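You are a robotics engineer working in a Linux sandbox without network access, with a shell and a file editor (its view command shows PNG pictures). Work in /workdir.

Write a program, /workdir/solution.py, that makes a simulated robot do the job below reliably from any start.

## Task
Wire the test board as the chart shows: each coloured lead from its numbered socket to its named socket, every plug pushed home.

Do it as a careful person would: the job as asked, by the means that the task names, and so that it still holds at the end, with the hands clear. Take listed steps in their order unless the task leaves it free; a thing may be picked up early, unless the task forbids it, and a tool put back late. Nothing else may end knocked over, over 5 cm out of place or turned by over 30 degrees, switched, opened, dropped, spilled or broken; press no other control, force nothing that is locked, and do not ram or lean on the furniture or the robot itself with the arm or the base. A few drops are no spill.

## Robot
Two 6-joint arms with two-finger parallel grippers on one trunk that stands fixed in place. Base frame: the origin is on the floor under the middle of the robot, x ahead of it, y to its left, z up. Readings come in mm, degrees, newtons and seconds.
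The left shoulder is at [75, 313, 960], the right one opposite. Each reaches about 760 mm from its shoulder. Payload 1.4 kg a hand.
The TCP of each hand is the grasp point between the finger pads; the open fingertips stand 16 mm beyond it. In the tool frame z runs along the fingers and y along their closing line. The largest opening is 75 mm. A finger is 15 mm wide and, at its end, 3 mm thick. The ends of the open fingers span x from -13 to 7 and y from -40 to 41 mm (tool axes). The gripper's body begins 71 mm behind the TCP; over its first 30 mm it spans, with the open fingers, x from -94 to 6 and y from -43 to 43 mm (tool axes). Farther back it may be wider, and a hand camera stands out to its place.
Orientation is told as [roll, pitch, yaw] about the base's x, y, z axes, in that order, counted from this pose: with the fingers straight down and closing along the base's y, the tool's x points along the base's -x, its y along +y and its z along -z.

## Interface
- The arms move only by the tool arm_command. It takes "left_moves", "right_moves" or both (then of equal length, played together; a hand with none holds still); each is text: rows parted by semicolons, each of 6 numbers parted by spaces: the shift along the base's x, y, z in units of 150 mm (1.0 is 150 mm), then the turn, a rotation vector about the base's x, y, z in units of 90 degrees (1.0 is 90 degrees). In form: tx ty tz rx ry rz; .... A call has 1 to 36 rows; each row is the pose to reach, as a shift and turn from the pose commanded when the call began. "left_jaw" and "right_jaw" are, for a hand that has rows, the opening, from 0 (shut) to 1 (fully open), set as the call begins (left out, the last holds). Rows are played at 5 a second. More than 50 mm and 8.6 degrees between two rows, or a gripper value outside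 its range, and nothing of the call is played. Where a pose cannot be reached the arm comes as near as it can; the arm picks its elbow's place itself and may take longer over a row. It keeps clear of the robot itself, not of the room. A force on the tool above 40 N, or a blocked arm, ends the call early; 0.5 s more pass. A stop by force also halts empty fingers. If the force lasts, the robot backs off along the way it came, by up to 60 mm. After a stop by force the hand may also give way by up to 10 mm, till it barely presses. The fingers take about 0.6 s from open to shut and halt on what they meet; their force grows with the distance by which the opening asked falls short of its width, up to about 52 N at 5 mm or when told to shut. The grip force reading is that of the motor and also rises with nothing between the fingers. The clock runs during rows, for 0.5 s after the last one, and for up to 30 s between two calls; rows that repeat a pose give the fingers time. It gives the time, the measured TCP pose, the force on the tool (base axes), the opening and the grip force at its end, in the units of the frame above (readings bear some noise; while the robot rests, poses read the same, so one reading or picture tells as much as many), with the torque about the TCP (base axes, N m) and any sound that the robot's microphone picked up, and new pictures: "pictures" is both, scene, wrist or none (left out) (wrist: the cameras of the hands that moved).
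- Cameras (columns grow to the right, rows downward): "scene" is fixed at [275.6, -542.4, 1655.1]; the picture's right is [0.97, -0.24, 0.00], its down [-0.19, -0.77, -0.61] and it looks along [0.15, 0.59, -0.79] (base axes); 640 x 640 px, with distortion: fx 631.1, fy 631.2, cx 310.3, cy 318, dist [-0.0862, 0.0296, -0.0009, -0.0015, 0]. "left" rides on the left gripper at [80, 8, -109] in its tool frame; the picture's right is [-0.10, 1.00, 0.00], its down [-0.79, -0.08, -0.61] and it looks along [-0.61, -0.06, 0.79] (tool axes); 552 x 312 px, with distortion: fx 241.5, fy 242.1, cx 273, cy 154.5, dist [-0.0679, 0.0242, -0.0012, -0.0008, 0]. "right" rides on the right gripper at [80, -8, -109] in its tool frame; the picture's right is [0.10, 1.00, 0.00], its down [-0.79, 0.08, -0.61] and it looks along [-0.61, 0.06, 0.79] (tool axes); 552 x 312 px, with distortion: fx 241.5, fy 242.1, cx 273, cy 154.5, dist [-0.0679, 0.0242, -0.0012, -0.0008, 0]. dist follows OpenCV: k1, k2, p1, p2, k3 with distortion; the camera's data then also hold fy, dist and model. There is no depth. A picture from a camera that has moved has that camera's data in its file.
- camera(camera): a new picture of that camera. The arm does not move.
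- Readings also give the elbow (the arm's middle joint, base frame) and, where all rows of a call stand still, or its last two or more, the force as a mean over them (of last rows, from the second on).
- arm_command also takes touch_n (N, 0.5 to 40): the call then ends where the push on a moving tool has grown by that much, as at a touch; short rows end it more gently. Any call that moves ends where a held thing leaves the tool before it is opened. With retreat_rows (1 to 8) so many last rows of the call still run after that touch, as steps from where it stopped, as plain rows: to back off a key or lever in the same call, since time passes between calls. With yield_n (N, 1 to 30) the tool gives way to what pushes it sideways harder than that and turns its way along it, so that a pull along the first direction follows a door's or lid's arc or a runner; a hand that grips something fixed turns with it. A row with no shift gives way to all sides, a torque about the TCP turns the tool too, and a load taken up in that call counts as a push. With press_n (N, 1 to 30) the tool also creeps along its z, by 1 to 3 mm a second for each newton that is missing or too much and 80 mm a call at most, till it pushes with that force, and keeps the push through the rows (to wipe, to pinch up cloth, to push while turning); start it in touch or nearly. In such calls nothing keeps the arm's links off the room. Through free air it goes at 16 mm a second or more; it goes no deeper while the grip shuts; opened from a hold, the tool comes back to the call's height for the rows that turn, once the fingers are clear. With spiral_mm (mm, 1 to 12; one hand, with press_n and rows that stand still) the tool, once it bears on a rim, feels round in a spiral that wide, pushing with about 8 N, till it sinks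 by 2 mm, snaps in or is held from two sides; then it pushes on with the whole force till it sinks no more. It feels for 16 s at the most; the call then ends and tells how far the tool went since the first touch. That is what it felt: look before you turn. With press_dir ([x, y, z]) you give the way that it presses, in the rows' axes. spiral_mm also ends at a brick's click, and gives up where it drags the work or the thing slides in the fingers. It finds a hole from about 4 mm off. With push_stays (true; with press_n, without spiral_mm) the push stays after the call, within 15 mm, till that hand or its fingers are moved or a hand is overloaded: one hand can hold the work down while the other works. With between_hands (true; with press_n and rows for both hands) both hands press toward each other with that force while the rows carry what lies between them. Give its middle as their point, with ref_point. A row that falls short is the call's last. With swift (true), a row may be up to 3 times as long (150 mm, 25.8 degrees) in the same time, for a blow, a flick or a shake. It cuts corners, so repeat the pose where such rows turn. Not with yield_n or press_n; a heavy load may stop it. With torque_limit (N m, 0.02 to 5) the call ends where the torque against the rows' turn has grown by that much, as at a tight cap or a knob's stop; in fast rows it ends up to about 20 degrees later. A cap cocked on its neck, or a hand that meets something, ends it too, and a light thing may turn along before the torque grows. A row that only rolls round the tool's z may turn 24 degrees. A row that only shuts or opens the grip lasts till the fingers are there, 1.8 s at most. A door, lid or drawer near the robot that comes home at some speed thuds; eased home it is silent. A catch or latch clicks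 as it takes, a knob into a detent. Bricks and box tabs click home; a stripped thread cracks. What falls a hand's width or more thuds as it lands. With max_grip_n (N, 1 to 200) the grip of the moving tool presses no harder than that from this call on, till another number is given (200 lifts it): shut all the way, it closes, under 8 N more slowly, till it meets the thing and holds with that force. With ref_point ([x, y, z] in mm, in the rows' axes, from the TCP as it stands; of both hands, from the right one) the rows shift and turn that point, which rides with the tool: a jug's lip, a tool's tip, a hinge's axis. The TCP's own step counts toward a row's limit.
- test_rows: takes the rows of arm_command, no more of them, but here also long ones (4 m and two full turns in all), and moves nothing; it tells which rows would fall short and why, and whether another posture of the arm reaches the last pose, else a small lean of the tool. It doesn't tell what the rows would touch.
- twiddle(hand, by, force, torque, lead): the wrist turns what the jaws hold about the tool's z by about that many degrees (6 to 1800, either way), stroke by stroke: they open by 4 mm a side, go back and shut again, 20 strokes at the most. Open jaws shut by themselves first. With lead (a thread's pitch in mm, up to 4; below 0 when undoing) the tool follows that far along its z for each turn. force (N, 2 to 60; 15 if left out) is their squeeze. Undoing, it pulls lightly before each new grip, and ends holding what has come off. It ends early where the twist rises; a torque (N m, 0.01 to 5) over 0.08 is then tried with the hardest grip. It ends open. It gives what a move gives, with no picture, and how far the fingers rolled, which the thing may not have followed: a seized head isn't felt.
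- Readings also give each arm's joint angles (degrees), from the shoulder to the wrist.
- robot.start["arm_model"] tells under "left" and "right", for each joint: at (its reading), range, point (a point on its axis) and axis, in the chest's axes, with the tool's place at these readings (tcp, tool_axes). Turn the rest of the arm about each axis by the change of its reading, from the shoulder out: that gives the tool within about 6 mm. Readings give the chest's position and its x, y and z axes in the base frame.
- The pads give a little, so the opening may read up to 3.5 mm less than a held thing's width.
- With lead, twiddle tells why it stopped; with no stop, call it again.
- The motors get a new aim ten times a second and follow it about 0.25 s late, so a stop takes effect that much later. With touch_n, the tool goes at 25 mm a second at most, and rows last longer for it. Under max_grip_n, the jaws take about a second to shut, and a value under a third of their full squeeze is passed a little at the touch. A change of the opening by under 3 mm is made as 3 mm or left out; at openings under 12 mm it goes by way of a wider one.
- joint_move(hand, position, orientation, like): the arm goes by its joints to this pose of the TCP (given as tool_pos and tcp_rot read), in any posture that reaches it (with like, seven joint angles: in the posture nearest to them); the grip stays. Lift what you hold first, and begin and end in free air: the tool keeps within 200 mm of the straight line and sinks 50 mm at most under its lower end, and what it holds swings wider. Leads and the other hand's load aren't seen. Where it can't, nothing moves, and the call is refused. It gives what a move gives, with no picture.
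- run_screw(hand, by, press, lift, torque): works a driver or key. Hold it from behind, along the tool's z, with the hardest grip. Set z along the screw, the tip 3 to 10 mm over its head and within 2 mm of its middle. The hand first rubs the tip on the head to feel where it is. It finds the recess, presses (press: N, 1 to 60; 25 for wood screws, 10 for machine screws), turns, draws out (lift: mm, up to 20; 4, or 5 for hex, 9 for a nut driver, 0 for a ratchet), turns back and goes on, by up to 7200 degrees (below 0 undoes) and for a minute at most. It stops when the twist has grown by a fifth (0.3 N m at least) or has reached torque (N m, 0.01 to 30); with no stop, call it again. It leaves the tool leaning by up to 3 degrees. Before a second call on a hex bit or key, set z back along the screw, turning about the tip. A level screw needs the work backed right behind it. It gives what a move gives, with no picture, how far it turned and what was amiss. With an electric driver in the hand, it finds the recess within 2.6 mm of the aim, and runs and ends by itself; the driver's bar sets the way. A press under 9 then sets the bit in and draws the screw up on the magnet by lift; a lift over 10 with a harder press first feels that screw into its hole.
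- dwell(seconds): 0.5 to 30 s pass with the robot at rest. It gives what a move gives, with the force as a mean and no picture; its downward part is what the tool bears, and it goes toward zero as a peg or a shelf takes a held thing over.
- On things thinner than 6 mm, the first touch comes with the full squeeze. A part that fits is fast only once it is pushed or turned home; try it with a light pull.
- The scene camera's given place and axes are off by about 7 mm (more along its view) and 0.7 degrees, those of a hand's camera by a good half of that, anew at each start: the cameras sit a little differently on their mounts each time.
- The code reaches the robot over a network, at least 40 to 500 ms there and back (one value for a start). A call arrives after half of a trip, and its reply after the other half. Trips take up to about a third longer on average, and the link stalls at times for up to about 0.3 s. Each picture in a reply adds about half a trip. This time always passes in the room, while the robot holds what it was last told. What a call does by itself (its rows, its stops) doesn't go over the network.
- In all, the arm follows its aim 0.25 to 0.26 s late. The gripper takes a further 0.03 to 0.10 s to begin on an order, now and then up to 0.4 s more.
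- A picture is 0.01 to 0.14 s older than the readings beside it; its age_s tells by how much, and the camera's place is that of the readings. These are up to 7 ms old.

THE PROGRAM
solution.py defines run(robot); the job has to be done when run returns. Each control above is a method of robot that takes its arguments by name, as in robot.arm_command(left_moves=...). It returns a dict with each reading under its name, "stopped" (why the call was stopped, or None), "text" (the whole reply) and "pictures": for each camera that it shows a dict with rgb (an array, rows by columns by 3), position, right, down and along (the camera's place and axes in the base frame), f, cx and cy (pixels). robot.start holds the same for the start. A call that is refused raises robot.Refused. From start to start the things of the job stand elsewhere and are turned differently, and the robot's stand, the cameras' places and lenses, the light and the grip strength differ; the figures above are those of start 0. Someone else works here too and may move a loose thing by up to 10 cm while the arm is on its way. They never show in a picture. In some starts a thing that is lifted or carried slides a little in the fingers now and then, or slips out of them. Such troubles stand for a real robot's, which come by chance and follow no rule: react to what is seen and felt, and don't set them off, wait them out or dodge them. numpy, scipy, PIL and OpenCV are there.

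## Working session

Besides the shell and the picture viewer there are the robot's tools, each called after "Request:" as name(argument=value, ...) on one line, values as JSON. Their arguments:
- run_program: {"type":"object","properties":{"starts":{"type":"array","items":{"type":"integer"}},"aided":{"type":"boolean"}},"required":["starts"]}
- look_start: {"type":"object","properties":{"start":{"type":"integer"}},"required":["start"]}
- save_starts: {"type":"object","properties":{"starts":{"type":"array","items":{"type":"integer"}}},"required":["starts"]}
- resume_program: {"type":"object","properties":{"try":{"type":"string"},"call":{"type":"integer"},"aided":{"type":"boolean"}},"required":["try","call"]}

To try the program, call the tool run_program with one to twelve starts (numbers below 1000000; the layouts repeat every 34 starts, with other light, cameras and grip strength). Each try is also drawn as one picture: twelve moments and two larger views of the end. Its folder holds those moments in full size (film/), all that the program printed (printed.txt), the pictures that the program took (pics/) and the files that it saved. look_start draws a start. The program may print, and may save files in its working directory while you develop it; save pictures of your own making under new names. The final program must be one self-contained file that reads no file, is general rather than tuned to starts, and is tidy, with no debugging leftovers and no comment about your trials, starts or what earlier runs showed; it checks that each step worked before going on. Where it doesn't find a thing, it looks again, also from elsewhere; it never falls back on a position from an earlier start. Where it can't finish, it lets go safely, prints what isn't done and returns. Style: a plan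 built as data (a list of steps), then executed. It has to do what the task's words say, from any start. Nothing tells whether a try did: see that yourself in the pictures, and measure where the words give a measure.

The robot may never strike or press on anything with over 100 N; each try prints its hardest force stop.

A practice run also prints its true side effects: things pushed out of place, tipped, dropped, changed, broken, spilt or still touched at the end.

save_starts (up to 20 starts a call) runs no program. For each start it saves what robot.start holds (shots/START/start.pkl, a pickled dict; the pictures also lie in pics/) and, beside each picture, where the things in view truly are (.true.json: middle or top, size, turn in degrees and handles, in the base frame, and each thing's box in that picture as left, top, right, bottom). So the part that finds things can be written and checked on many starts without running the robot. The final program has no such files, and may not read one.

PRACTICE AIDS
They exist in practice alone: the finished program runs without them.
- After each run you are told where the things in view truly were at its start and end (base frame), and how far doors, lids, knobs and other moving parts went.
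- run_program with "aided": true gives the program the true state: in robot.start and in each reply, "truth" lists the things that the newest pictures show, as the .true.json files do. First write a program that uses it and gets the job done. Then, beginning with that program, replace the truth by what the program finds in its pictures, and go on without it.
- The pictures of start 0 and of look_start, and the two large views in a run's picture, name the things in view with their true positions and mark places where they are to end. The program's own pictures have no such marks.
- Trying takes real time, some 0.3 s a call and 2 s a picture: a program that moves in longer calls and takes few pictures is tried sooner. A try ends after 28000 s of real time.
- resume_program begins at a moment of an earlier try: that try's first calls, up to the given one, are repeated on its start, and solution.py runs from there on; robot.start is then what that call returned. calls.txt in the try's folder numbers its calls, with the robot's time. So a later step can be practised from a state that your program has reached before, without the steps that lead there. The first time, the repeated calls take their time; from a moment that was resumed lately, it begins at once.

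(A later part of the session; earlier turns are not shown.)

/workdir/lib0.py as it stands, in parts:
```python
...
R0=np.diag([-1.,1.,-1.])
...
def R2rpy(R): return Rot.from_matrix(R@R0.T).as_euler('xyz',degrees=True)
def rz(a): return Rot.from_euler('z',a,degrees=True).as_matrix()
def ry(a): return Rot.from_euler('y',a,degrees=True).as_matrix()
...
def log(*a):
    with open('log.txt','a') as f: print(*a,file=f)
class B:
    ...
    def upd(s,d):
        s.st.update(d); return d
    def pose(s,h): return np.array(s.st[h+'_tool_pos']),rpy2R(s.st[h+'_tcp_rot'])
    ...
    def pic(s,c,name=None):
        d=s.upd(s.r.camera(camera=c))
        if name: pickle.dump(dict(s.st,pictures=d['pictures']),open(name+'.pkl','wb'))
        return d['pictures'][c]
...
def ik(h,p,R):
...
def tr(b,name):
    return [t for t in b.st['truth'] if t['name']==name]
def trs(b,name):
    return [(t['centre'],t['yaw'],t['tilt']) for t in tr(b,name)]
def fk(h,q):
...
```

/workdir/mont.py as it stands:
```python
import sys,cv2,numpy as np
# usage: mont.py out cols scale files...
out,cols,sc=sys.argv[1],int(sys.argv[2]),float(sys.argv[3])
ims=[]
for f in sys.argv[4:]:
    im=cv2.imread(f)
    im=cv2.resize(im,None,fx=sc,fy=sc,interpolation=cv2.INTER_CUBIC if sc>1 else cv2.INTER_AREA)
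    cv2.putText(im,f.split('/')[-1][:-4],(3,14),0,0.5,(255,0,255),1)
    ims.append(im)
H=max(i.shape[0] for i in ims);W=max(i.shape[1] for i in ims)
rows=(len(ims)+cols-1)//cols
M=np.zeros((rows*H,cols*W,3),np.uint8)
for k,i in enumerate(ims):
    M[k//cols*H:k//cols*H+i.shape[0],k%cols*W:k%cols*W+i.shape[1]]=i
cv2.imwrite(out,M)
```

```bash
cd /workdir && cat > t.py <<'EOF'
from lib0 import *
B_=np.load('boards.npy')
def minbeta(h,s,yaw,up):
    for b in range(0,80,5):
        R=rz(yaw)@ry(-b)@R0
        ok=True
        for dz in (0,up):
            p=np.array([s[0],s[1],776+15+dz])-8*R[:,2]
            q,m=ik(h,p,R)
            if q is None or m<4 or q[2]<28: ok=False
        if ok: return b
    return 99
for i,(x,y,_) in enumerate(B_):
    if i%3 and x<470: continue
    print(i,int(x),int(y),'named',[min(minbeta(h,(x+95,y+(3.5-k)*42),0,45) for h in('left','right')) for k in range(8)],'numb',[min(minbeta(h,(x,y+(3.5-k)*42),0,45) for h in('left','right')) for k in range(8)],
     'side',[min(minbeta(h,(x+95,y+(3.5-k)*42),yw,45) for h in('left','right') for yw in(90,-90)) for k in range(8)])
EOF
python3 t.py
```

```text
0 484 52 named [15, 20, 20, 25, 30, 30, 25, 25] numb [0, 0, 0, 5, 10, 10, 5, 0] side [35, 35, 40, 45, 50, 50, 45, 40]
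3 408 110 named [0, 0, 0, 0, 5, 10, 15, 10] numb [0, 0, 0, 0, 0, 0, 0, 0] side [0, 0, 0, 0, 0, 10, 20, 10]
6 470 32 named [15, 15, 20, 25, 30, 25, 20, 20] numb [0, 0, 0, 0, 10, 5, 0, 0] side [0, 25, 30, 40, 45, 40, 35, 30]
9 366 -2 named [0, 0, 0, 5, 5, 0, 0, 0] numb [0, 0, 0, 0, 0, 0, 0, 0] side [0, 0, 0, 0, 0, 0, 0, 0]
10 496 16 named [20, 25, 25, 30, 35, 30, 25, 20] numb [0, 0, 5, 10, 15, 10, 5, 0] side [99, 55, 55, 55, 60, 55, 55, 55]
12 476 128 named [10, 10, 15, 15, 20, 25, 30, 30] numb [0, 0, 0, 0, 0, 0, 10, 10] side [0, 0, 0, 30, 35, 40, 45, 45]
14 484 170 named [15, 15, 15, 15, 20, 20, 25, 30] numb [0, 0, 0, 0, 0, 0, 5, 10] side [99, 99, 99, 35, 35, 40, 45, 50]
15 446 2 named [10, 15, 15, 25, 25, 20, 15, 10] numb [0, 0, 0, 0, 0, 0, 0, 0] side [0, 0, 25, 30, 30, 25, 0, 0]
18 420 -18 named [5, 10, 15, 20, 15, 10, 5, 0] numb [0, 0, 0, 0, 0, 0, 0, 0] side [0, 0, 15, 25, 15, 0, 0, 0]
20 480 56 named [15, 15, 20, 25, 30, 30, 25, 20] numb [0, 0, 0, 0, 5, 10, 5, 0] side [25, 30, 35, 40, 45, 50, 45, 40]
21 426 100 named [0, 0, 5, 5, 10, 15, 20, 15] numb [0, 0, 0, 0, 0, 0, 0, 0] side [0, 0, 0, 0, 0, 20, 25, 15]
22 490 18 named [20, 20, 25, 30, 35, 30, 25, 20] numb [0, 0, 5, 10, 15, 10, 5, 0] side [45, 45, 50, 50, 55, 50, 50, 45]
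24 394 124 named [0, 0, 0, 0, 0, 5, 10, 10] numb [0, 0, 0, 0, 0, 0, 0, 0] side [0, 0, 0, 0, 0, 0, 10, 10]
25 474 14 named [15, 20, 20, 25, 30, 25, 20, 15] numb [0, 0, 0, 5, 10, 5, 0, 0] side [25, 30, 35, 45, 45, 40, 35, 30]
27 464 128 named [10, 10, 10, 15, 15, 20, 25, 25] numb [0, 0, 0, 0, 0, 0, 5, 5] side [0, 0, 0, 0, 25, 35, 40, 40]
30 378 90 named [0, 0, 0, 0, 0, 5, 10, 5] numb [0, 0, 0, 0, 0, 0, 0, 0] side [0, 0, 0, 0, 0, 5, 5, 0]
33 426 -10 named [5, 10, 15, 20, 15, 10, 10, 5] numb [0, 0, 0, 0, 0, 0, 0, 0] side [0, 0, 0, 25, 20, 0, 0, 0]
```

```bash
cd /workdir
cat >> lib0.py <<'EOF'
class A(B):
    """tracks the commanded pose; joint-space moves"""
    def __init__(s,robot):
        B.__init__(s,robot); s.cmd={h:s.pose(h) for h in('left','right')}
    def path(s,h,p,R,joint,n):
        p0,Ra=s.cmd[h]
        if joint:
            q0=ik(h,p0,Ra)[0];q1,m=ik(h,p,R)
            if m<0: log('UNREACH',h,p,m,q1)
            return [fk(h,q0+(q1-q0)*(i+1)/n)[:2] for i in range(n)]
        rv=Rot.from_matrix(R@Ra.T).as_rotvec()
        return [(p0+(np.array(p)-p0)*(i+1)/n,Rot.from_rotvec(rv*(i+1)/n).as_matrix()@Ra) for i in range(n)]
    def mv(s,T,joint=False,jaw={},step=35,astep=7,hold=0,**kw):
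        n=1
        while True:
            P={h:s.path(h,*T[h],joint,n) for h in T}
            if all(np.linalg.norm(b[0]-a[0])<=step and np.degrees(Rot.from_matrix(b[1]@a[1].T).magnitude())<=astep for h in T for a,b in zip([s.cmd[h]]+P[h],P[h])): break
            n+=1
        return s.play({h:P[h]+P[h][-1:]*hold for h in P},jaw,**kw)
    def play(s,P,jaw={},**kw):
        n=len(next(iter(P.values())))
        for i in range(0,n,20):
            a={}
            for h in P:
                p0,Ra=s.cmd[h]
                a[h+'_moves']='; '.join(' '.join('%.5f'%v for v in np.r_[(p-p0)/150,Rot.from_matrix(R@Ra.T).as_rotvec()/(np.pi/2)]) for p,R in P[h][i:i+20])
                if h in jaw: a[h+'_jaw']=jaw[h]
            d=s.upd(s.r.arm_command(**a,**kw))
            for h in P:
                s.cmd[h]=s.pose(h) if d['stopped'] else P[h][i:i+20][-1]
                log(h,'t',d['t'],'pos',d[h+'_tool_pos'],'err',(s.pose(h)[0]-s.cmd[h][0]).round(1),'F',d.get(h+'_mean force',d[h+'_contact_force']),'w',d[h+'_gripper_width'],'q',d[h+'_joint angles'],d['stopped'] or '',[l for l in d['text'].split('\n') if not l.startswith(('left_','right_','t:','chest')) and 'joints allow' not in l and 'stopped' not in l] or '')
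            if d['stopped']: break
        return d
    def to(s,h,p,R=None,jaw=None,**kw):
        return s.mv({h:(np.array(p,float),s.cmd[h][1] if R is None else R)},jaw={} if jaw is None else {h:jaw},**kw)
    def by(s,h,d,**kw): return s.to(h,s.cmd[h][0]+d,**kw)
EOF
cat lib0.py > solution.py; cat >> solution.py <<'EOF'
def run(robot):
    b=A(robot)
    h='right'
    R=rz(-96)@R0
    b.to(h,(485,-286,830),R,jaw=0.3,joint=True)
    b.to(h,(485,-286,770))
    b.by(h,(0,0,-30),touch_n=5)
    b.pic(h)
    b.by(h,(0,0,0),jaw=0,hold=4)
    b.pic(h)
    b.by(h,(0,0,120)); b.pic(h); log(trs(b,'red plug'))
    b.to(h,(400,-250,1080),rz(10)@ry(-70)@R0,joint=True);b.pic(h); log(trs(b,'red plug'))
    b.to(h,(430,0,1090),rz(90)@ry(-95)@R0,joint=True,hold=3);b.pic(h); b.pic('scene');log(trs(b,'red plug'))
    c=np.array(max(trs(b,'red plug'),key=lambda t:t[0][2])[0])
    Ra=rz(-90)@ry(-40)@R0
    p=c+[0,0,3]-9*Ra[:,2]
    log(ik('left',p,Ra))
    b.to('left',p+[0,70,0],Ra,joint=True,jaw=.45,hold=2); b.pic('left','p0');b.pic(h)
    b.to('left',p+[0,25,0],hold=2); b.pic('left','p1');b.pic(h);log(trs(b,'red plug'))
    b.to('left',p,hold=2); b.pic('left','p2');b.pic(h);b.pic('scene');log(trs(b,'red plug'))
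EOF
```

```text
(no output)
```

Request:
run_program(starts=[0], aided=true)

```text
start 0: the program ran to its end; ended at 37 s after 23 calls; force stops 0; side effects: tb red lead is still touched; picture: runs/010_start0/film.png
truly, at the start (base frame, mm): red lead middle [463.0, -318.0, 744.0]; red plug middle [450.0, -218.0, 749.0], turned -4.0 degrees; red plug middle [492.0, -220.0, 747.0], turned -6.0 degrees; green lead middle [576.0, 424.0, 745.0]; green plug middle [532.0, 328.0, 747.0], turned 164.0 degrees; green plug middle [572.0, 329.0, 747.0], turned 162.0 degrees; blue lead middle [646.0, -258.0, 743.0]; blue plug middle [618.0, -162.0, 747.0], turned 4.0 degrees; blue plug middle [660.0, -159.0, 747.0], turned 5.0 degrees; orange lead middle [344.0, 314.0, 743.0]; orange plug middle [349.0, 213.0, 747.0], turned -165.0 degrees; orange plug middle [389.0, 224.0, 747.0], turned -165.0 degrees; purple lead middle [598.0, 425.0, 744.0]; purple plug middle [642.0, 331.0, 747.0], turned -147.0 degrees; purple plug middle [671.0, 360.0, 747.0], turned -147.0 degrees; brown lead middle [572.0, -289.0, 743.0]
truly, at the end (base frame, mm): red lead middle [460.0, -11.0, 1011.0]; red plug middle [457.0, -12.0, 851.0], turned 153.0 degrees; red plug middle [446.0, 7.0, 1026.0], turned 125.0 degrees; green lead middle [576.0, 424.0, 745.0]; blue lead middle [646.0, -258.0, 743.0]; blue plug middle [618.0, -162.0, 747.0], turned 4.0 degrees; blue plug middle [660.0, -159.0, 747.0], turned 5.0 degrees; orange lead middle [344.0, 314.0, 743.0]; orange plug middle [349.0, 213.0, 747.0], turned -165.0 degrees; orange plug middle [389.0, 224.0, 747.0], turned -165.0 degrees; purple lead middle [598.0, 425.0, 744.0]; purple plug middle [642.0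, 331.0, 747.0], turned -147.0 degrees; purple plug middle [671.0, 360.0, 747.0], turned -147.0 degrees; brown lead middle [572.0, -289.0, 743.0]; brown plug middle [535.0, -195.0, 747.0], turned 10.0 degrees; brown plug middle [577.0, -188.0, 747.0], turned 10.0 degrees
```

```bash
cd /workdir && r=runs/010_start0; p=$r/pics; cut -c1-230 $r/log.txt ; python3 mont.py v/m.png 3 1 $(ls $p/*_right.png | tail -n +2) $(ls $p/*_left.png | tail -n 3);python3 mont.py v/m2.png 2 1 $(ls $p/*_scene.png | tail -n 2)
```

```text
right t 3.6 pos [483.5, -284.1, 830.7] err [-1.5  1.9  0.7] F [4.0, -1.0, -0.5] w 22.3 q [-3.8, 38.9, 0.0, 86.9, 54.1, 90.0, 92.0]  
right t 5.0 pos [485.0, -284.7, 769.2] err [ 0.   1.3 -0.8] F [-1.6, 0.3, 2.0] w 22.3 q [-3.9, 45.4, 0.0, 91.0, 43.4, 89.9, 91.9]  
right t 7.0 pos [484.7, -284.7, 755.2] err [0. 0. 0.] F [4.3, -0.6, 1.6] w 22.3 q [-4.0, 47.2, 0.0, 91.5, 41.2, 89.7, 91.9] stopped in row 1 (right hand): the force on the tool changed by as much as was asked; the commanded pose n
right t 10.0 pos [485.2, -285.0, 756.0] err [ 0.5 -0.3  0.8] F [-2.62, 0.13, 0.87] w 1.9 q [-4.0, 47.2, 0.0, 91.1, 41.6, 89.8, 91.9]  
right t 12.7 pos [483.5, -284.1, 872.2] err [-1.2  0.6 -3. ] F [-0.2, -0.4, -1.6] w 1.9 q [-3.8, 36.1, 0.0, 81.6, 62.4, 89.9, 92.0]  
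[([441.0, -218.0, 751.0], 57.0, 79), ([495.0, -229.0, 830.0], 31.0, 49)]
right t 18.0 pos [400.3, -253.2, 1079.1] err [ 0.3 -3.2 -0.9] F [1.2, 0.5, 0.1] w 1.9 q [6.6, -31.4, 0.0, 130.7, 11.3, 87.3, -0.8]  
[([462.0, -262.0, 842.0], -172.0, 0), ([405.0, -248.0, 1009.0], 157.0, 8)]
right t 23.0 pos [430.1, 0.1, 1090.8] err [0.1 0.1 0.8] F [-3.88, -1.43, 0.1] w 1.5 q [19.5, 16.4, 0.0, 114.0, -55.4, 20.6, 14.5]  
[([444.0, 11.0, 1027.0], 129.0, 17)]
(array([ 28.67605086,  35.39804127,  48.42447932,  74.24541295,
        55.67075298, -54.47390054]), np.float64(13.754587054445253))
left t 28.9 pos [442.1, 89.3, 1036.1] err [-1.9  2.5 -0.8] F [-4.89, 0.91, -2.65] w 33.4 q [19.9, 27.7, 0.0, 60.0, 76.2, 53.1, -64.4]  
left t 32.1 pos [443.2, 42.1, 1036.5] err [-0.8  0.3 -0.4] F [-6.21, 2.24, -3.47] w 33.4 q [25.7, 31.8, 0.0, 54.3, 73.7, 54.3, -58.1]  
[([458.0, -8.0, 855.0], 156.0, 3), ([444.0, 12.0, 1027.0], 129.0, 17)]
left t 35.1 pos [442.9, 24.8, 1035.8] err [-1.1  8.  -1.1] F [-5.42, 8.71, -1.92] w 33.4 q [28.1, 34.6, 0.0, 49.6, 74.8, 56.4, -55.2]  
[([457.0, -11.0, 852.0], 154.0, 3), ([446.0, 7.0, 1026.0], 126.0, 17)]
```

View /workdir/v/m.png

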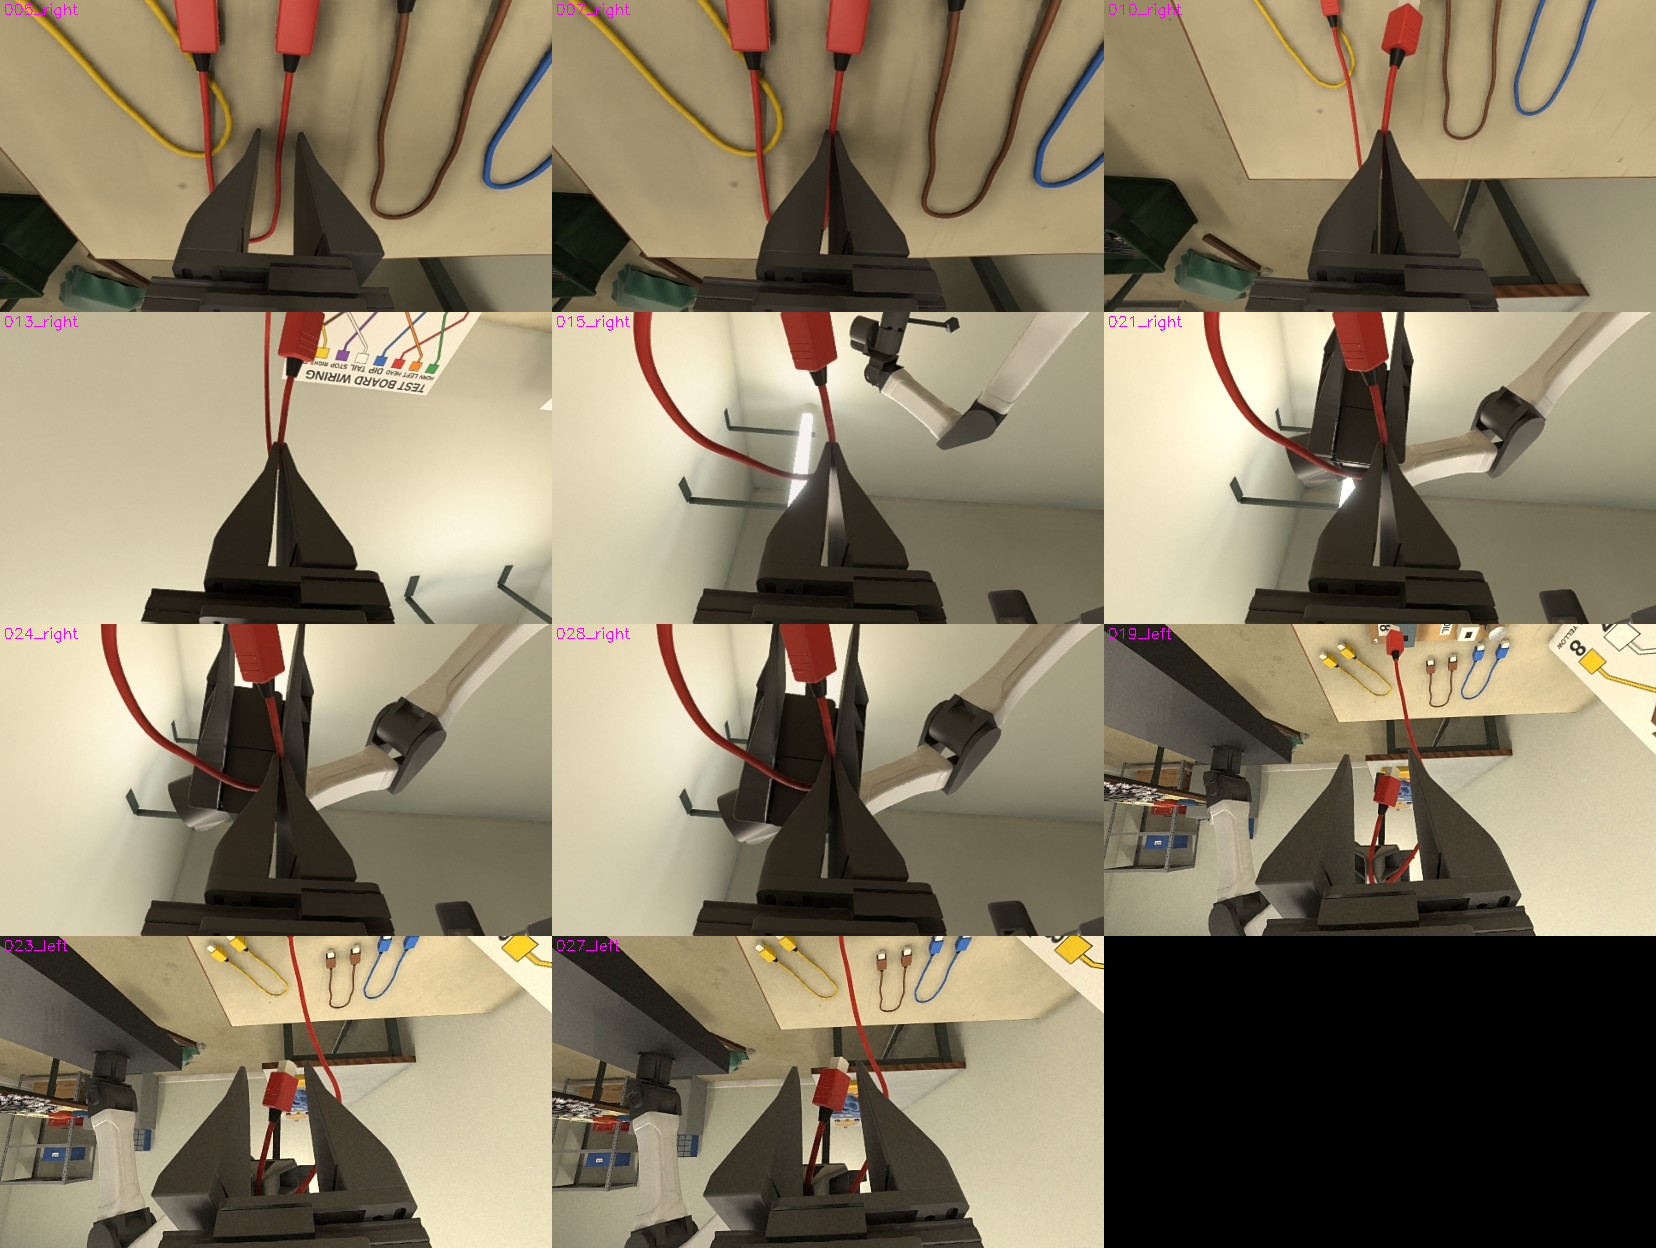

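```bash
cd /workdir; ls; cat lib0.py
```

```text
ba.py
ba_views.pkl
boards.npy
kin.py
lib0.py
mont.py
pics
runs
shots
solution.py
start0
t.py
v
import numpy as np, time, json, pickle, os
from scipy.spatial.transform import Rotation as Rot
R0=np.diag([-1.,1.,-1.])
def rpy2R(r): return Rot.from_euler('xyz',r,degrees=True).as_matrix()@R0
def R2rpy(R): return Rot.from_matrix(R@R0.T).as_euler('xyz',degrees=True)
def rz(a): return Rot.from_euler('z',a,degrees=True).as_matrix()
def ry(a): return Rot.from_euler('y',a,degrees=True).as_matrix()
def rx(a): return Rot.from_euler('x',a,degrees=True).as_matrix()
def log(*a):
    with open('log.txt','a') as f: print(*a,file=f)
class B:
    def __init__(s,robot):
        s.r=robot; s.st=dict(robot.start); s.n=0
    def upd(s,d):
        s.st.update(d); return d
    def pose(s,h): return np.array(s.st[h+'_tool_pos']),rpy2R(s.st[h+'_tcp_rot'])
    def rows(s,dp,rv,step=40,astep=7,hold=0):
        n=int(max(1,np.ceil(np.linalg.norm(dp)/step),np.ceil(np.degrees(np.linalg.norm(rv))/astep)))
        fr=[(i+1)/n for i in range(n)]+[1]*hold
        return '; '.join(' '.join('%.5f'%v for v in np.r_[dp*f/150,rv*f/(np.pi/2)]) for f in fr)
    def rel(s,h,dp,rv=(0,0,0),jaw=None,step=40,astep=7,hold=0,**kw):
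        a={h+'_moves':s.rows(np.array(dp,float),np.array(rv,float),step,astep,hold)}
        if jaw is not None: a[h+'_jaw']=jaw
        t=time.time()
        d=s.upd(s.r.arm_command(**a,**kw))
        log(h,'t',d['t'],'pos',d[h+'_tool_pos'],'rot',d[h+'_tcp_rot'],'F',d[h+'_contact_force'],'w',d[h+'_gripper_width'],'q',d[h+'_joint angles'],'stop',d['stopped'],'real %.1f'%(time.time()-t))
        return d
    def go(s,h,p,R,**kw):
        p0,Ra=s.pose(h)
        return s.rel(h,np.array(p)-p0,Rot.from_matrix(R@Ra.T).as_rotvec(),**kw)
    def pic(s,c,name=None):
        d=s.upd(s.r.camera(camera=c))
        if name: pickle.dump(dict(s.st,pictures=d['pictures']),open(name+'.pkl','wb'))
        return d['pictures'][c]
import cv2
def camK(p): return np.array([[p['f'],0,p['cx']],[0,p['fy'],p['cy']],[0,0,1.]])
def camR(p): return np.array([p['right'],p['down'],p['along']],float)
def proj(p,X):
    X=np.atleast_2d(np.array(X,float)); Y=(X-p['position'])@camR(p).T
    return cv2.projectPoints(Y,np.zeros(3),np.zeros(3),camK(p),np.array(p['dist'],float))[0][:,0]
def ray(p,uv):
    n=cv2.undistortPoints(np.array(uv,float).reshape(-1,1,2),camK(p),np.array(p['dist'],float))[:,0]
    return np.c_[n,np.ones(len(n))]@camR(p)
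def onz(p,uv,z):
    r=ray(p,uv); return p['position']+r*((z-p['position'][2])/r[:,2])[:,None]
RANGE=np.array([[-148,173],[-88,118],[2,175],[-88,88],[2,178],[-118,118]],float)
def ik(h,p,R):
    s=1 if h=='left' else -1
    W=np.array(p,float)-166.3*R[:,2]-44*R[:,0]
    d=W-[60,300*s,960]
    az=np.degrees(np.arctan2(d[1],d[0]))
    M=rz(-az)@R@R0.T   # Ry(-phi)Rx(b)Rz(c)
    a,b,c=Rot.from_matrix(M).as_euler('YXZ',degrees=True)
    phi=-a
    r=np.hypot(d[0],d[1])-20-74*np.sin(np.radians(phi)); z=d[2]+74*np.cos(np.radians(phi))
    L1,L2=264,np.hypot(245,60); D=np.hypot(r,z)
    ce=(D*D-L1*L1-L2*L2)/(2*L1*L2)
    if abs(ce)>1: return None,-(D-L1-L2)/3-10
    e=np.arccos(ce)
    q2=np.degrees(np.arctan2(r,z)-np.arctan2(L2*np.sin(e),L1+L2*np.cos(e)))
    q4=np.degrees(e)+np.degrees(np.arctan2(60,245))
    q=np.array([-s*az,q2,q4,180-phi-q2-q4,90+s*b,s*c])
    m=np.minimum(q-RANGE[:,0],RANGE[:,1]-q); m[2]=min(m[2],q4-14)
    return q,m.min()
def tr(b,name):
    return [t for t in b.st['truth'] if t['name']==name]
def trs(b,name):
    return [(t['centre'],t['yaw'],t['tilt']) for t in tr(b,name)]
def fk(h,q):
    s=1 if h=='left' else -1
    A=rz(-s*q[0]); o=np.array([60,300*s,960.])
    p2=o+A@[20,0,0]; R2=A@ry(q[1]); p3=p2+R2@[0,0,264]
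    R3=A@ry(q[1]+q[2]-90); p4=p3+R3@[245,0,60]
    R4=A@ry(q[1]+q[2]+q[3]-180); W=p4+R4@[0,0,-74]
    R5=R4@rx(s*(q[4]-90)); R=R5@rz(s*q[5])@R0
    p=W+166.3*R[:,2]+44*R[:,0]
    ax=np.array([[0,0,-s],A[:,1],A[:,1],A[:,1],s*R4[:,0],s*R5[:,2]]); pt=np.array([o,p2,p3,p4,W,W])
    return p,R,ax,pt
def jac(h,q,at=None):
    p,R,ax,pt=fk(h,q)
    if at is not None: p=at
    return np.vstack([np.cross(ax,p-pt).T,ax.T])
class A(B):
    """tracks the commanded pose; joint-space moves"""
    def __init__(s,robot):
        B.__init__(s,robot); s.cmd={h:s.pose(h) for h in('left','right')}
    def path(s,h,p,R,joint,n):
        p0,Ra=s.cmd[h]
        if joint:
            q0=ik(h,p0,Ra)[0];q1,m=ik(h,p,R)
            if m<0: log('UNREACH',h,p,m,q1)
            return [fk(h,q0+(q1-q0)*(i+1)/n)[:2] for i in range(n)]
        rv=Rot.from_matrix(R@Ra.T).as_rotvec()
        return [(p0+(np.array(p)-p0)*(i+1)/n,Rot.from_rotvec(rv*(i+1)/n).as_matrix()@Ra) for i in range(n)]
    def mv(s,T,joint=False,jaw={},step=35,astep=7,hold=0,**kw):
        n=1
        while True:
            P={h:s.path(h,*T[h],joint,n) for h in T}
            if all(np.linalg.norm(b[0]-a[0])<=step and np.degrees(Rot.from_matrix(b[1]@a[1].T).magnitude())<=astep for h in T for a,b in zip([s.cmd[h]]+P[h],P[h])): break
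            n+=1
        return s.play({h:P[h]+P[h][-1:]*hold for h in P},jaw,**kw)
    def play(s,P,jaw={},**kw):
        n=len(next(iter(P.values())))
        for i in range(0,n,20):
            a={}
            for h in P:
                p0,Ra=s.cmd[h]
                a[h+'_moves']='; '.join(' '.join('%.5f'%v for v in np.r_[(p-p0)/150,Rot.from_matrix(R@Ra.T).as_rotvec()/(np.pi/2)]) for p,R in P[h][i:i+20])
                if h in jaw: a[h+'_jaw']=jaw[h]
            d=s.upd(s.r.arm_command(**a,**kw))
            for h in P:
                s.cmd[h]=s.pose(h) if d['stopped'] else P[h][i:i+20][-1]
                log(h,'t',d['t'],'pos',d[h+'_tool_pos'],'err',(s.pose(h)[0]-s.cmd[h][0]).round(1),'F',d.get(h+'_mean force',d[h+'_contact_force']),'w',d[h+'_gripper_width'],'q',d[h+'_joint angles'],d['stopped'] or '',[l for l in d['text'].split('\n') if not l.startswith(('left_','right_','t:','chest')) and 'joints allow' not in l and 'stopped' not in l] or '')
            if d['stopped']: break
        return d
    def to(s,h,p,R=None,jaw=None,**kw):
        return s.mv({h:(np.array(p,float),s.cmd[h][1] if R is None else R)},jaw={} if jaw is None else {h:jaw},**kw)
    def by(s,h,d,**kw): return s.to(h,s.cmd[h][0]+d,**kw)
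```

View /workdir/start0/pics/000_scene.png

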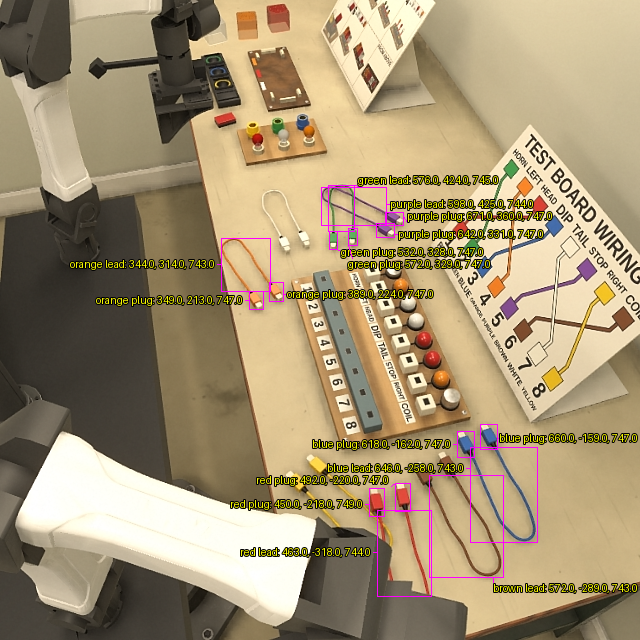

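```bash
cd /workdir; tail -n 12 lib0.py | cut -c1-200; python3 - <<'E'
import sys; sys.path.insert(0,'.')
from lib0 import *
import json
t=json.load(open('shots/0/pics/000_scene.true.json'))
print(json.dumps(t)[:1500])
for tilt in (30,40,45):
    print(tilt,ik('right',[450,-235,758],rz(90)@ry(-tilt)@R0))
for tilt in (0,10,20,35):
    print(tilt,ik('right',[450,-81,790],ry(-tilt)@R0), ik('right',[570,-81,800],ry(-tilt)@R0))
E
sed -n '/def run/,$p' solution.py
```

```text
                p0,Ra=s.cmd[h]
                a[h+'_moves']='; '.join(' '.join('%.5f'%v for v in np.r_[(p-p0)/150,Rot.from_matrix(R@Ra.T).as_rotvec()/(np.pi/2)]) for p,R in P[h][i:i+20])
                if h in jaw: a[h+'_jaw']=jaw[h]
            d=s.upd(s.r.arm_command(**a,**kw))
            for h in P:
                s.cmd[h]=s.pose(h) if d['stopped'] else P[h][i:i+20][-1]
                log(h,'t',d['t'],'pos',d[h+'_tool_pos'],'err',(s.pose(h)[0]-s.cmd[h][0]).round(1),'F',d.get(h+'_mean force',d[h+'_contact_force']),'w',d[h+'_gripper_width'],'q',d[h+'_joint angles'],d[
            if d['stopped']: break
        return d
    def to(s,h,p,R=None,jaw=None,**kw):
        return s.mv({h:(np.array(p,float),s.cmd[h][1] if R is None else R)},jaw={} if jaw is None else {h:jaw},**kw)
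    def by(s,h,d,**kw): return s.to(h,s.cmd[h][0]+d,**kw)
{"time_s": 0.0, "things": [{"name": "red lead", "centre": [463.0, -318.0, 744.0], "corners": [[443.0, -384.0, 743.0], [473.0, -385.0, 742.0], [490.0, -239.0, 747.0], [449.0, -238.0, 749.0]], "top_z": 750.0, "box": [377, 510, 431, 596]}, {"name": "red plug", "centre": [450.0, -218.0, 749.0], "size": [16.0, 14.0, 43.0], "yaw": -4.0, "tilt": 88, "foot_top_z": [740.0, 758.0], "box": [369, 488, 384, 516]}, {"name": "red plug", "centre": [492.0, -220.0, 747.0], "size": [16.0, 14.0, 43.0], "yaw": -6.0, "tilt": 90, "foot_top_z": [740.0, 754.0], "box": [395, 483, 410, 511]}, {"name": "green lead", "centre": [576.0, 424.0, 745.0], "corners": [[537.0, 347.0, 747.0], [578.0, 347.0, 748.0], [608.0, 482.0, 744.0], [578.0, 489.0, 742.0]], "top_z": 748.0, "box": [328, 185, 354, 231]}, {"name": "green plug", "centre": [532.0, 328.0, 747.0], "size": [16.0, 14.0, 43.0], "yaw": 164.0, "tilt": 90, "foot_top_z": [740.0, 754.0], "box": [329, 231, 337, 249]}, {"name": "green plug", "centre": [572.0, 329.0, 747.0], "size": [16.0, 14.0, 43.0], "yaw": 162.0, "tilt": 88, "foot_top_z": [740.0, 755.0], "box": [348, 228, 357, 245]}, {"name": "blue lead", "centre": [646.0, -258.0, 743.0], "corners": [[619.0, -181.0, 747.0], [639.0, -324.0, 742.0], [664.0, -321.0, 742.0], [661.0, -178.0, 747.0]], "top_z": 747.0, "box": [470, 447, 537, 542]}, {"name": "blue plug", "centre": [618.0, -162.0, 747.0], "size": [16.0, 14.0, 43.0], "yaw": 4.0, "tilt": 90, "foot_top_z": [740.0, 754.0], "box": [457, 431, 474, 457]}, {
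30 (array([  2.92909695,  41.19478131, 102.13114604,  34.98418445,
        60.0432081 , -86.61875131]), np.float64(31.381248692555786))
40 (array([ -1.20297933,  43.14968827, 101.4480688 ,  36.41148389,
        50.01059565, -91.57021556]), np.float64(26.429784443527055))
45 (array([ -3.15236703,  44.69507486, 100.54595292,  37.90657876,
        45.08663299, -94.45363266]), np.float64(23.546367341278))
0 (array([26.77589026, 57.94163004, 61.8900436 , 60.16832635, 90.        ,
       26.77589026]), np.float64(27.831673646038567)) (None, np.float64(-31.682887489283853))
10 (array([28.43425687, 48.38472824, 78.92770357, 43.87372396, 94.74277791,
       28.068536  ]), np.float64(44.12627603881201)) (None, np.float64(-18.941635625383334))
20 (array([30.32032799, 41.12981592, 92.84446009, 28.58378175, 99.94270918,
       28.79140688]), np.float64(59.41621824679835)) (array([23.88854215, 68.50966259, 38.70157271, 54.38180155, 97.96129127,
       22.59657315]), np.float64(24.70157271027314))
35 (array([ 33.5172213 ,  33.93213044, 110.28512725,   5.50734449,
       108.46478837,  28.48156   ]), np.float64(64.71487274588019)) (array([ 25.9177703 ,  52.30970532,  74.14801632,  21.34028293,
       104.51889273,  21.7061598 ]), np.float64(60.14801631515769))
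def run(robot):
    b=A(robot)
    h='right'
    R=rz(-96)@R0
    b.to(h,(485,-286,830),R,jaw=0.3,joint=True)
    b.to(h,(485,-286,770))
    b.by(h,(0,0,-30),touch_n=5)
    b.pic(h)
    b.by(h,(0,0,0),jaw=0,hold=4)
    b.pic(h)
    b.by(h,(0,0,120)); b.pic(h); log(trs(b,'red plug'))
    b.to(h,(400,-250,1080),rz(10)@ry(-70)@R0,joint=True);b.pic(h); log(trs(b,'red plug'))
    b.to(h,(430,0,1090),rz(90)@ry(-95)@R0,joint=True,hold=3);b.pic(h); b.pic('scene');log(trs(b,'red plug'))
    c=np.array(max(trs(b,'red plug'),key=lambda t:t[0][2])[0])
    Ra=rz(-90)@ry(-40)@R0
    p=c+[0,0,3]-9*Ra[:,2]
    log(ik('left',p,Ra))
    b.to('left',p+[0,70,0],Ra,joint=True,jaw=.45,hold=2); b.pic('left','p0');b.pic(h)
    b.to('left',p+[0,25,0],hold=2); b.pic('left','p1');b.pic(h);log(trs(b,'red plug'))
    b.to('left',p,hold=2); b.pic('left','p2');b.pic(h);b.pic('scene');log(trs(b,'red plug'))
```

```bash
cd /workdir
cp lib0.py solution.py; cat >> solution.py <<'E'
PV=np.array([0,0,11.])
def inhand(b,h,name,tag=''):
    b.pic(h)
    p,R=b.pose(h)
    c=min(tr(b,name),key=lambda t:np.linalg.norm(t['centre']-p))
    log('##',tag,c['centre'],c['yaw'],c['tilt'],'tool',(R.T@(c['centre']-p)).round(1),'rot',R2rpy(R).round(1),'other',[t['centre'] for t in tr(b,name) if t is not c])
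def run(robot):
    b=A(robot)
    h='right'
    d=rz(84)@[1,0,0]
    R=rz(84)@ry(-40)@R0
    g=np.array([492,-220,747])-7.5*d
    p=g-R@PV
    b.to(h,p+[0,0,60],R,jaw=0.42,joint=True)
    b.to(h,p+[0,0,15],hold=2); inhand(b,h,'red plug','above')
    b.by(h,(0,0,-25),touch_n=5)
    b.by(h,(0,0,1.5),hold=2); inhand(b,h,'red plug','down')
    b.by(h,(0,0,0),jaw=0,hold=5,max_grip_n=10); inhand(b,h,'red plug','grip')
    b.by(h,(0,0,70)); inhand(b,h,'red plug','lift')
    # to the bar
    L=29; wall=464; y=-81.5
    def at(tilt,th,dx=0,dz=0):
        # plug th degrees from vertical, tip pointing forward
        R=ry(-tilt)@R0
        tip=np.array([wall-4+dx,y,754+9+dz])
        g=tip-L*np.array([np.sin(np.radians(th)),0,-np.cos(np.radians(th))])
        return g-R@PV,R
    p,R=at(0,50,-8,30); b.to(h,p,R,joint=True); inhand(b,h,'red plug','over')
    p,R=at(0,50,-8); b.to(h,p,R,hold=2); inhand(b,h,'red plug','start')
    for tilt,th in ((0,50),(0,35),(0,20),(0,5),(10,0),(20,0),(30,0)):
        p,R=at(tilt,th,-3*(th<10)); b.to(h,p,R,step=5,astep=3,hold=2); inhand(b,h,'red plug','piv %d %d'%(tilt,th))
    b.by(h,(-4,0,0),hold=2,jaw=0,max_grip_n=200); inhand(b,h,'red plug','tight')
    b.by(h,(0,0,30),hold=2); inhand(b,h,'red plug','up'); b.pic('scene')
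E
```

```text
(no output)
```

Request:
run_program(starts=[0], aided=true)

```text
start 0: the program ran to its end; ended at 48 s after 33 calls; force stops 0; side effects: tb red lead b is still touched; picture: runs/011_start0/film.png
truly, at the start (base frame, mm): red lead middle [463.0, -318.0, 744.0]; red plug middle [450.0, -218.0, 749.0], turned -4.0 degrees; red plug middle [492.0, -220.0, 747.0], turned -6.0 degrees; green lead middle [576.0, 424.0, 745.0]; green plug middle [532.0, 328.0, 747.0], turned 164.0 degrees; green plug middle [572.0, 329.0, 747.0], turned 162.0 degrees; blue lead middle [646.0, -258.0, 743.0]; blue plug middle [618.0, -162.0, 747.0], turned 4.0 degrees; blue plug middle [660.0, -159.0, 747.0], turned 5.0 degrees; orange lead middle [344.0, 314.0, 743.0]; orange plug middle [349.0, 213.0, 747.0], turned -165.0 degrees; orange plug middle [389.0, 224.0, 747.0], turned -165.0 degrees; purple lead middle [598.0, 425.0, 744.0]; purple plug middle [642.0, 331.0, 747.0], turned -147.0 degrees; purple plug middle [671.0, 360.0, 747.0], turned -147.0 degrees; brown lead middle [572.0, -289.0, 743.0]
truly, at the end (base frame, mm): red lead middle [370.0, -79.0, 771.0]; red plug middle [432.0, -158.0, 747.0], turned -148.0 degrees; red plug middle [457.0, -82.0, 817.0], turned -89.0 degrees; green lead middle [576.0, 424.0, 745.0]; green plug middle [532.0, 328.0, 747.0], turned 164.0 degrees; green plug middle [572.0, 329.0, 747.0], turned 162.0 degrees; blue lead middle [646.0, -258.0, 743.0]; blue plug middle [618.0, -162.0, 747.0], turned 4.0 degrees; blue plug middle [660.0, -159.0, 747.0], turned 5.0 degrees; orange lead middle [344.0, 314.0, 743.0]; orange plug middle [349.0, 213.0, 747.0], turned -165.0 degrees; orange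 plug middle [389.0, 224.0, 747.0], turned -165.0 degrees; purple lead middle [598.0, 425.0, 744.0]; purple plug middle [642.0, 331.0, 747.0], turned -147.0 degrees; purple plug middle [671.0, 360.0, 747.0], turned -147.0 degrees; brown lead middle [572.0, -289.0, 743.0]
```

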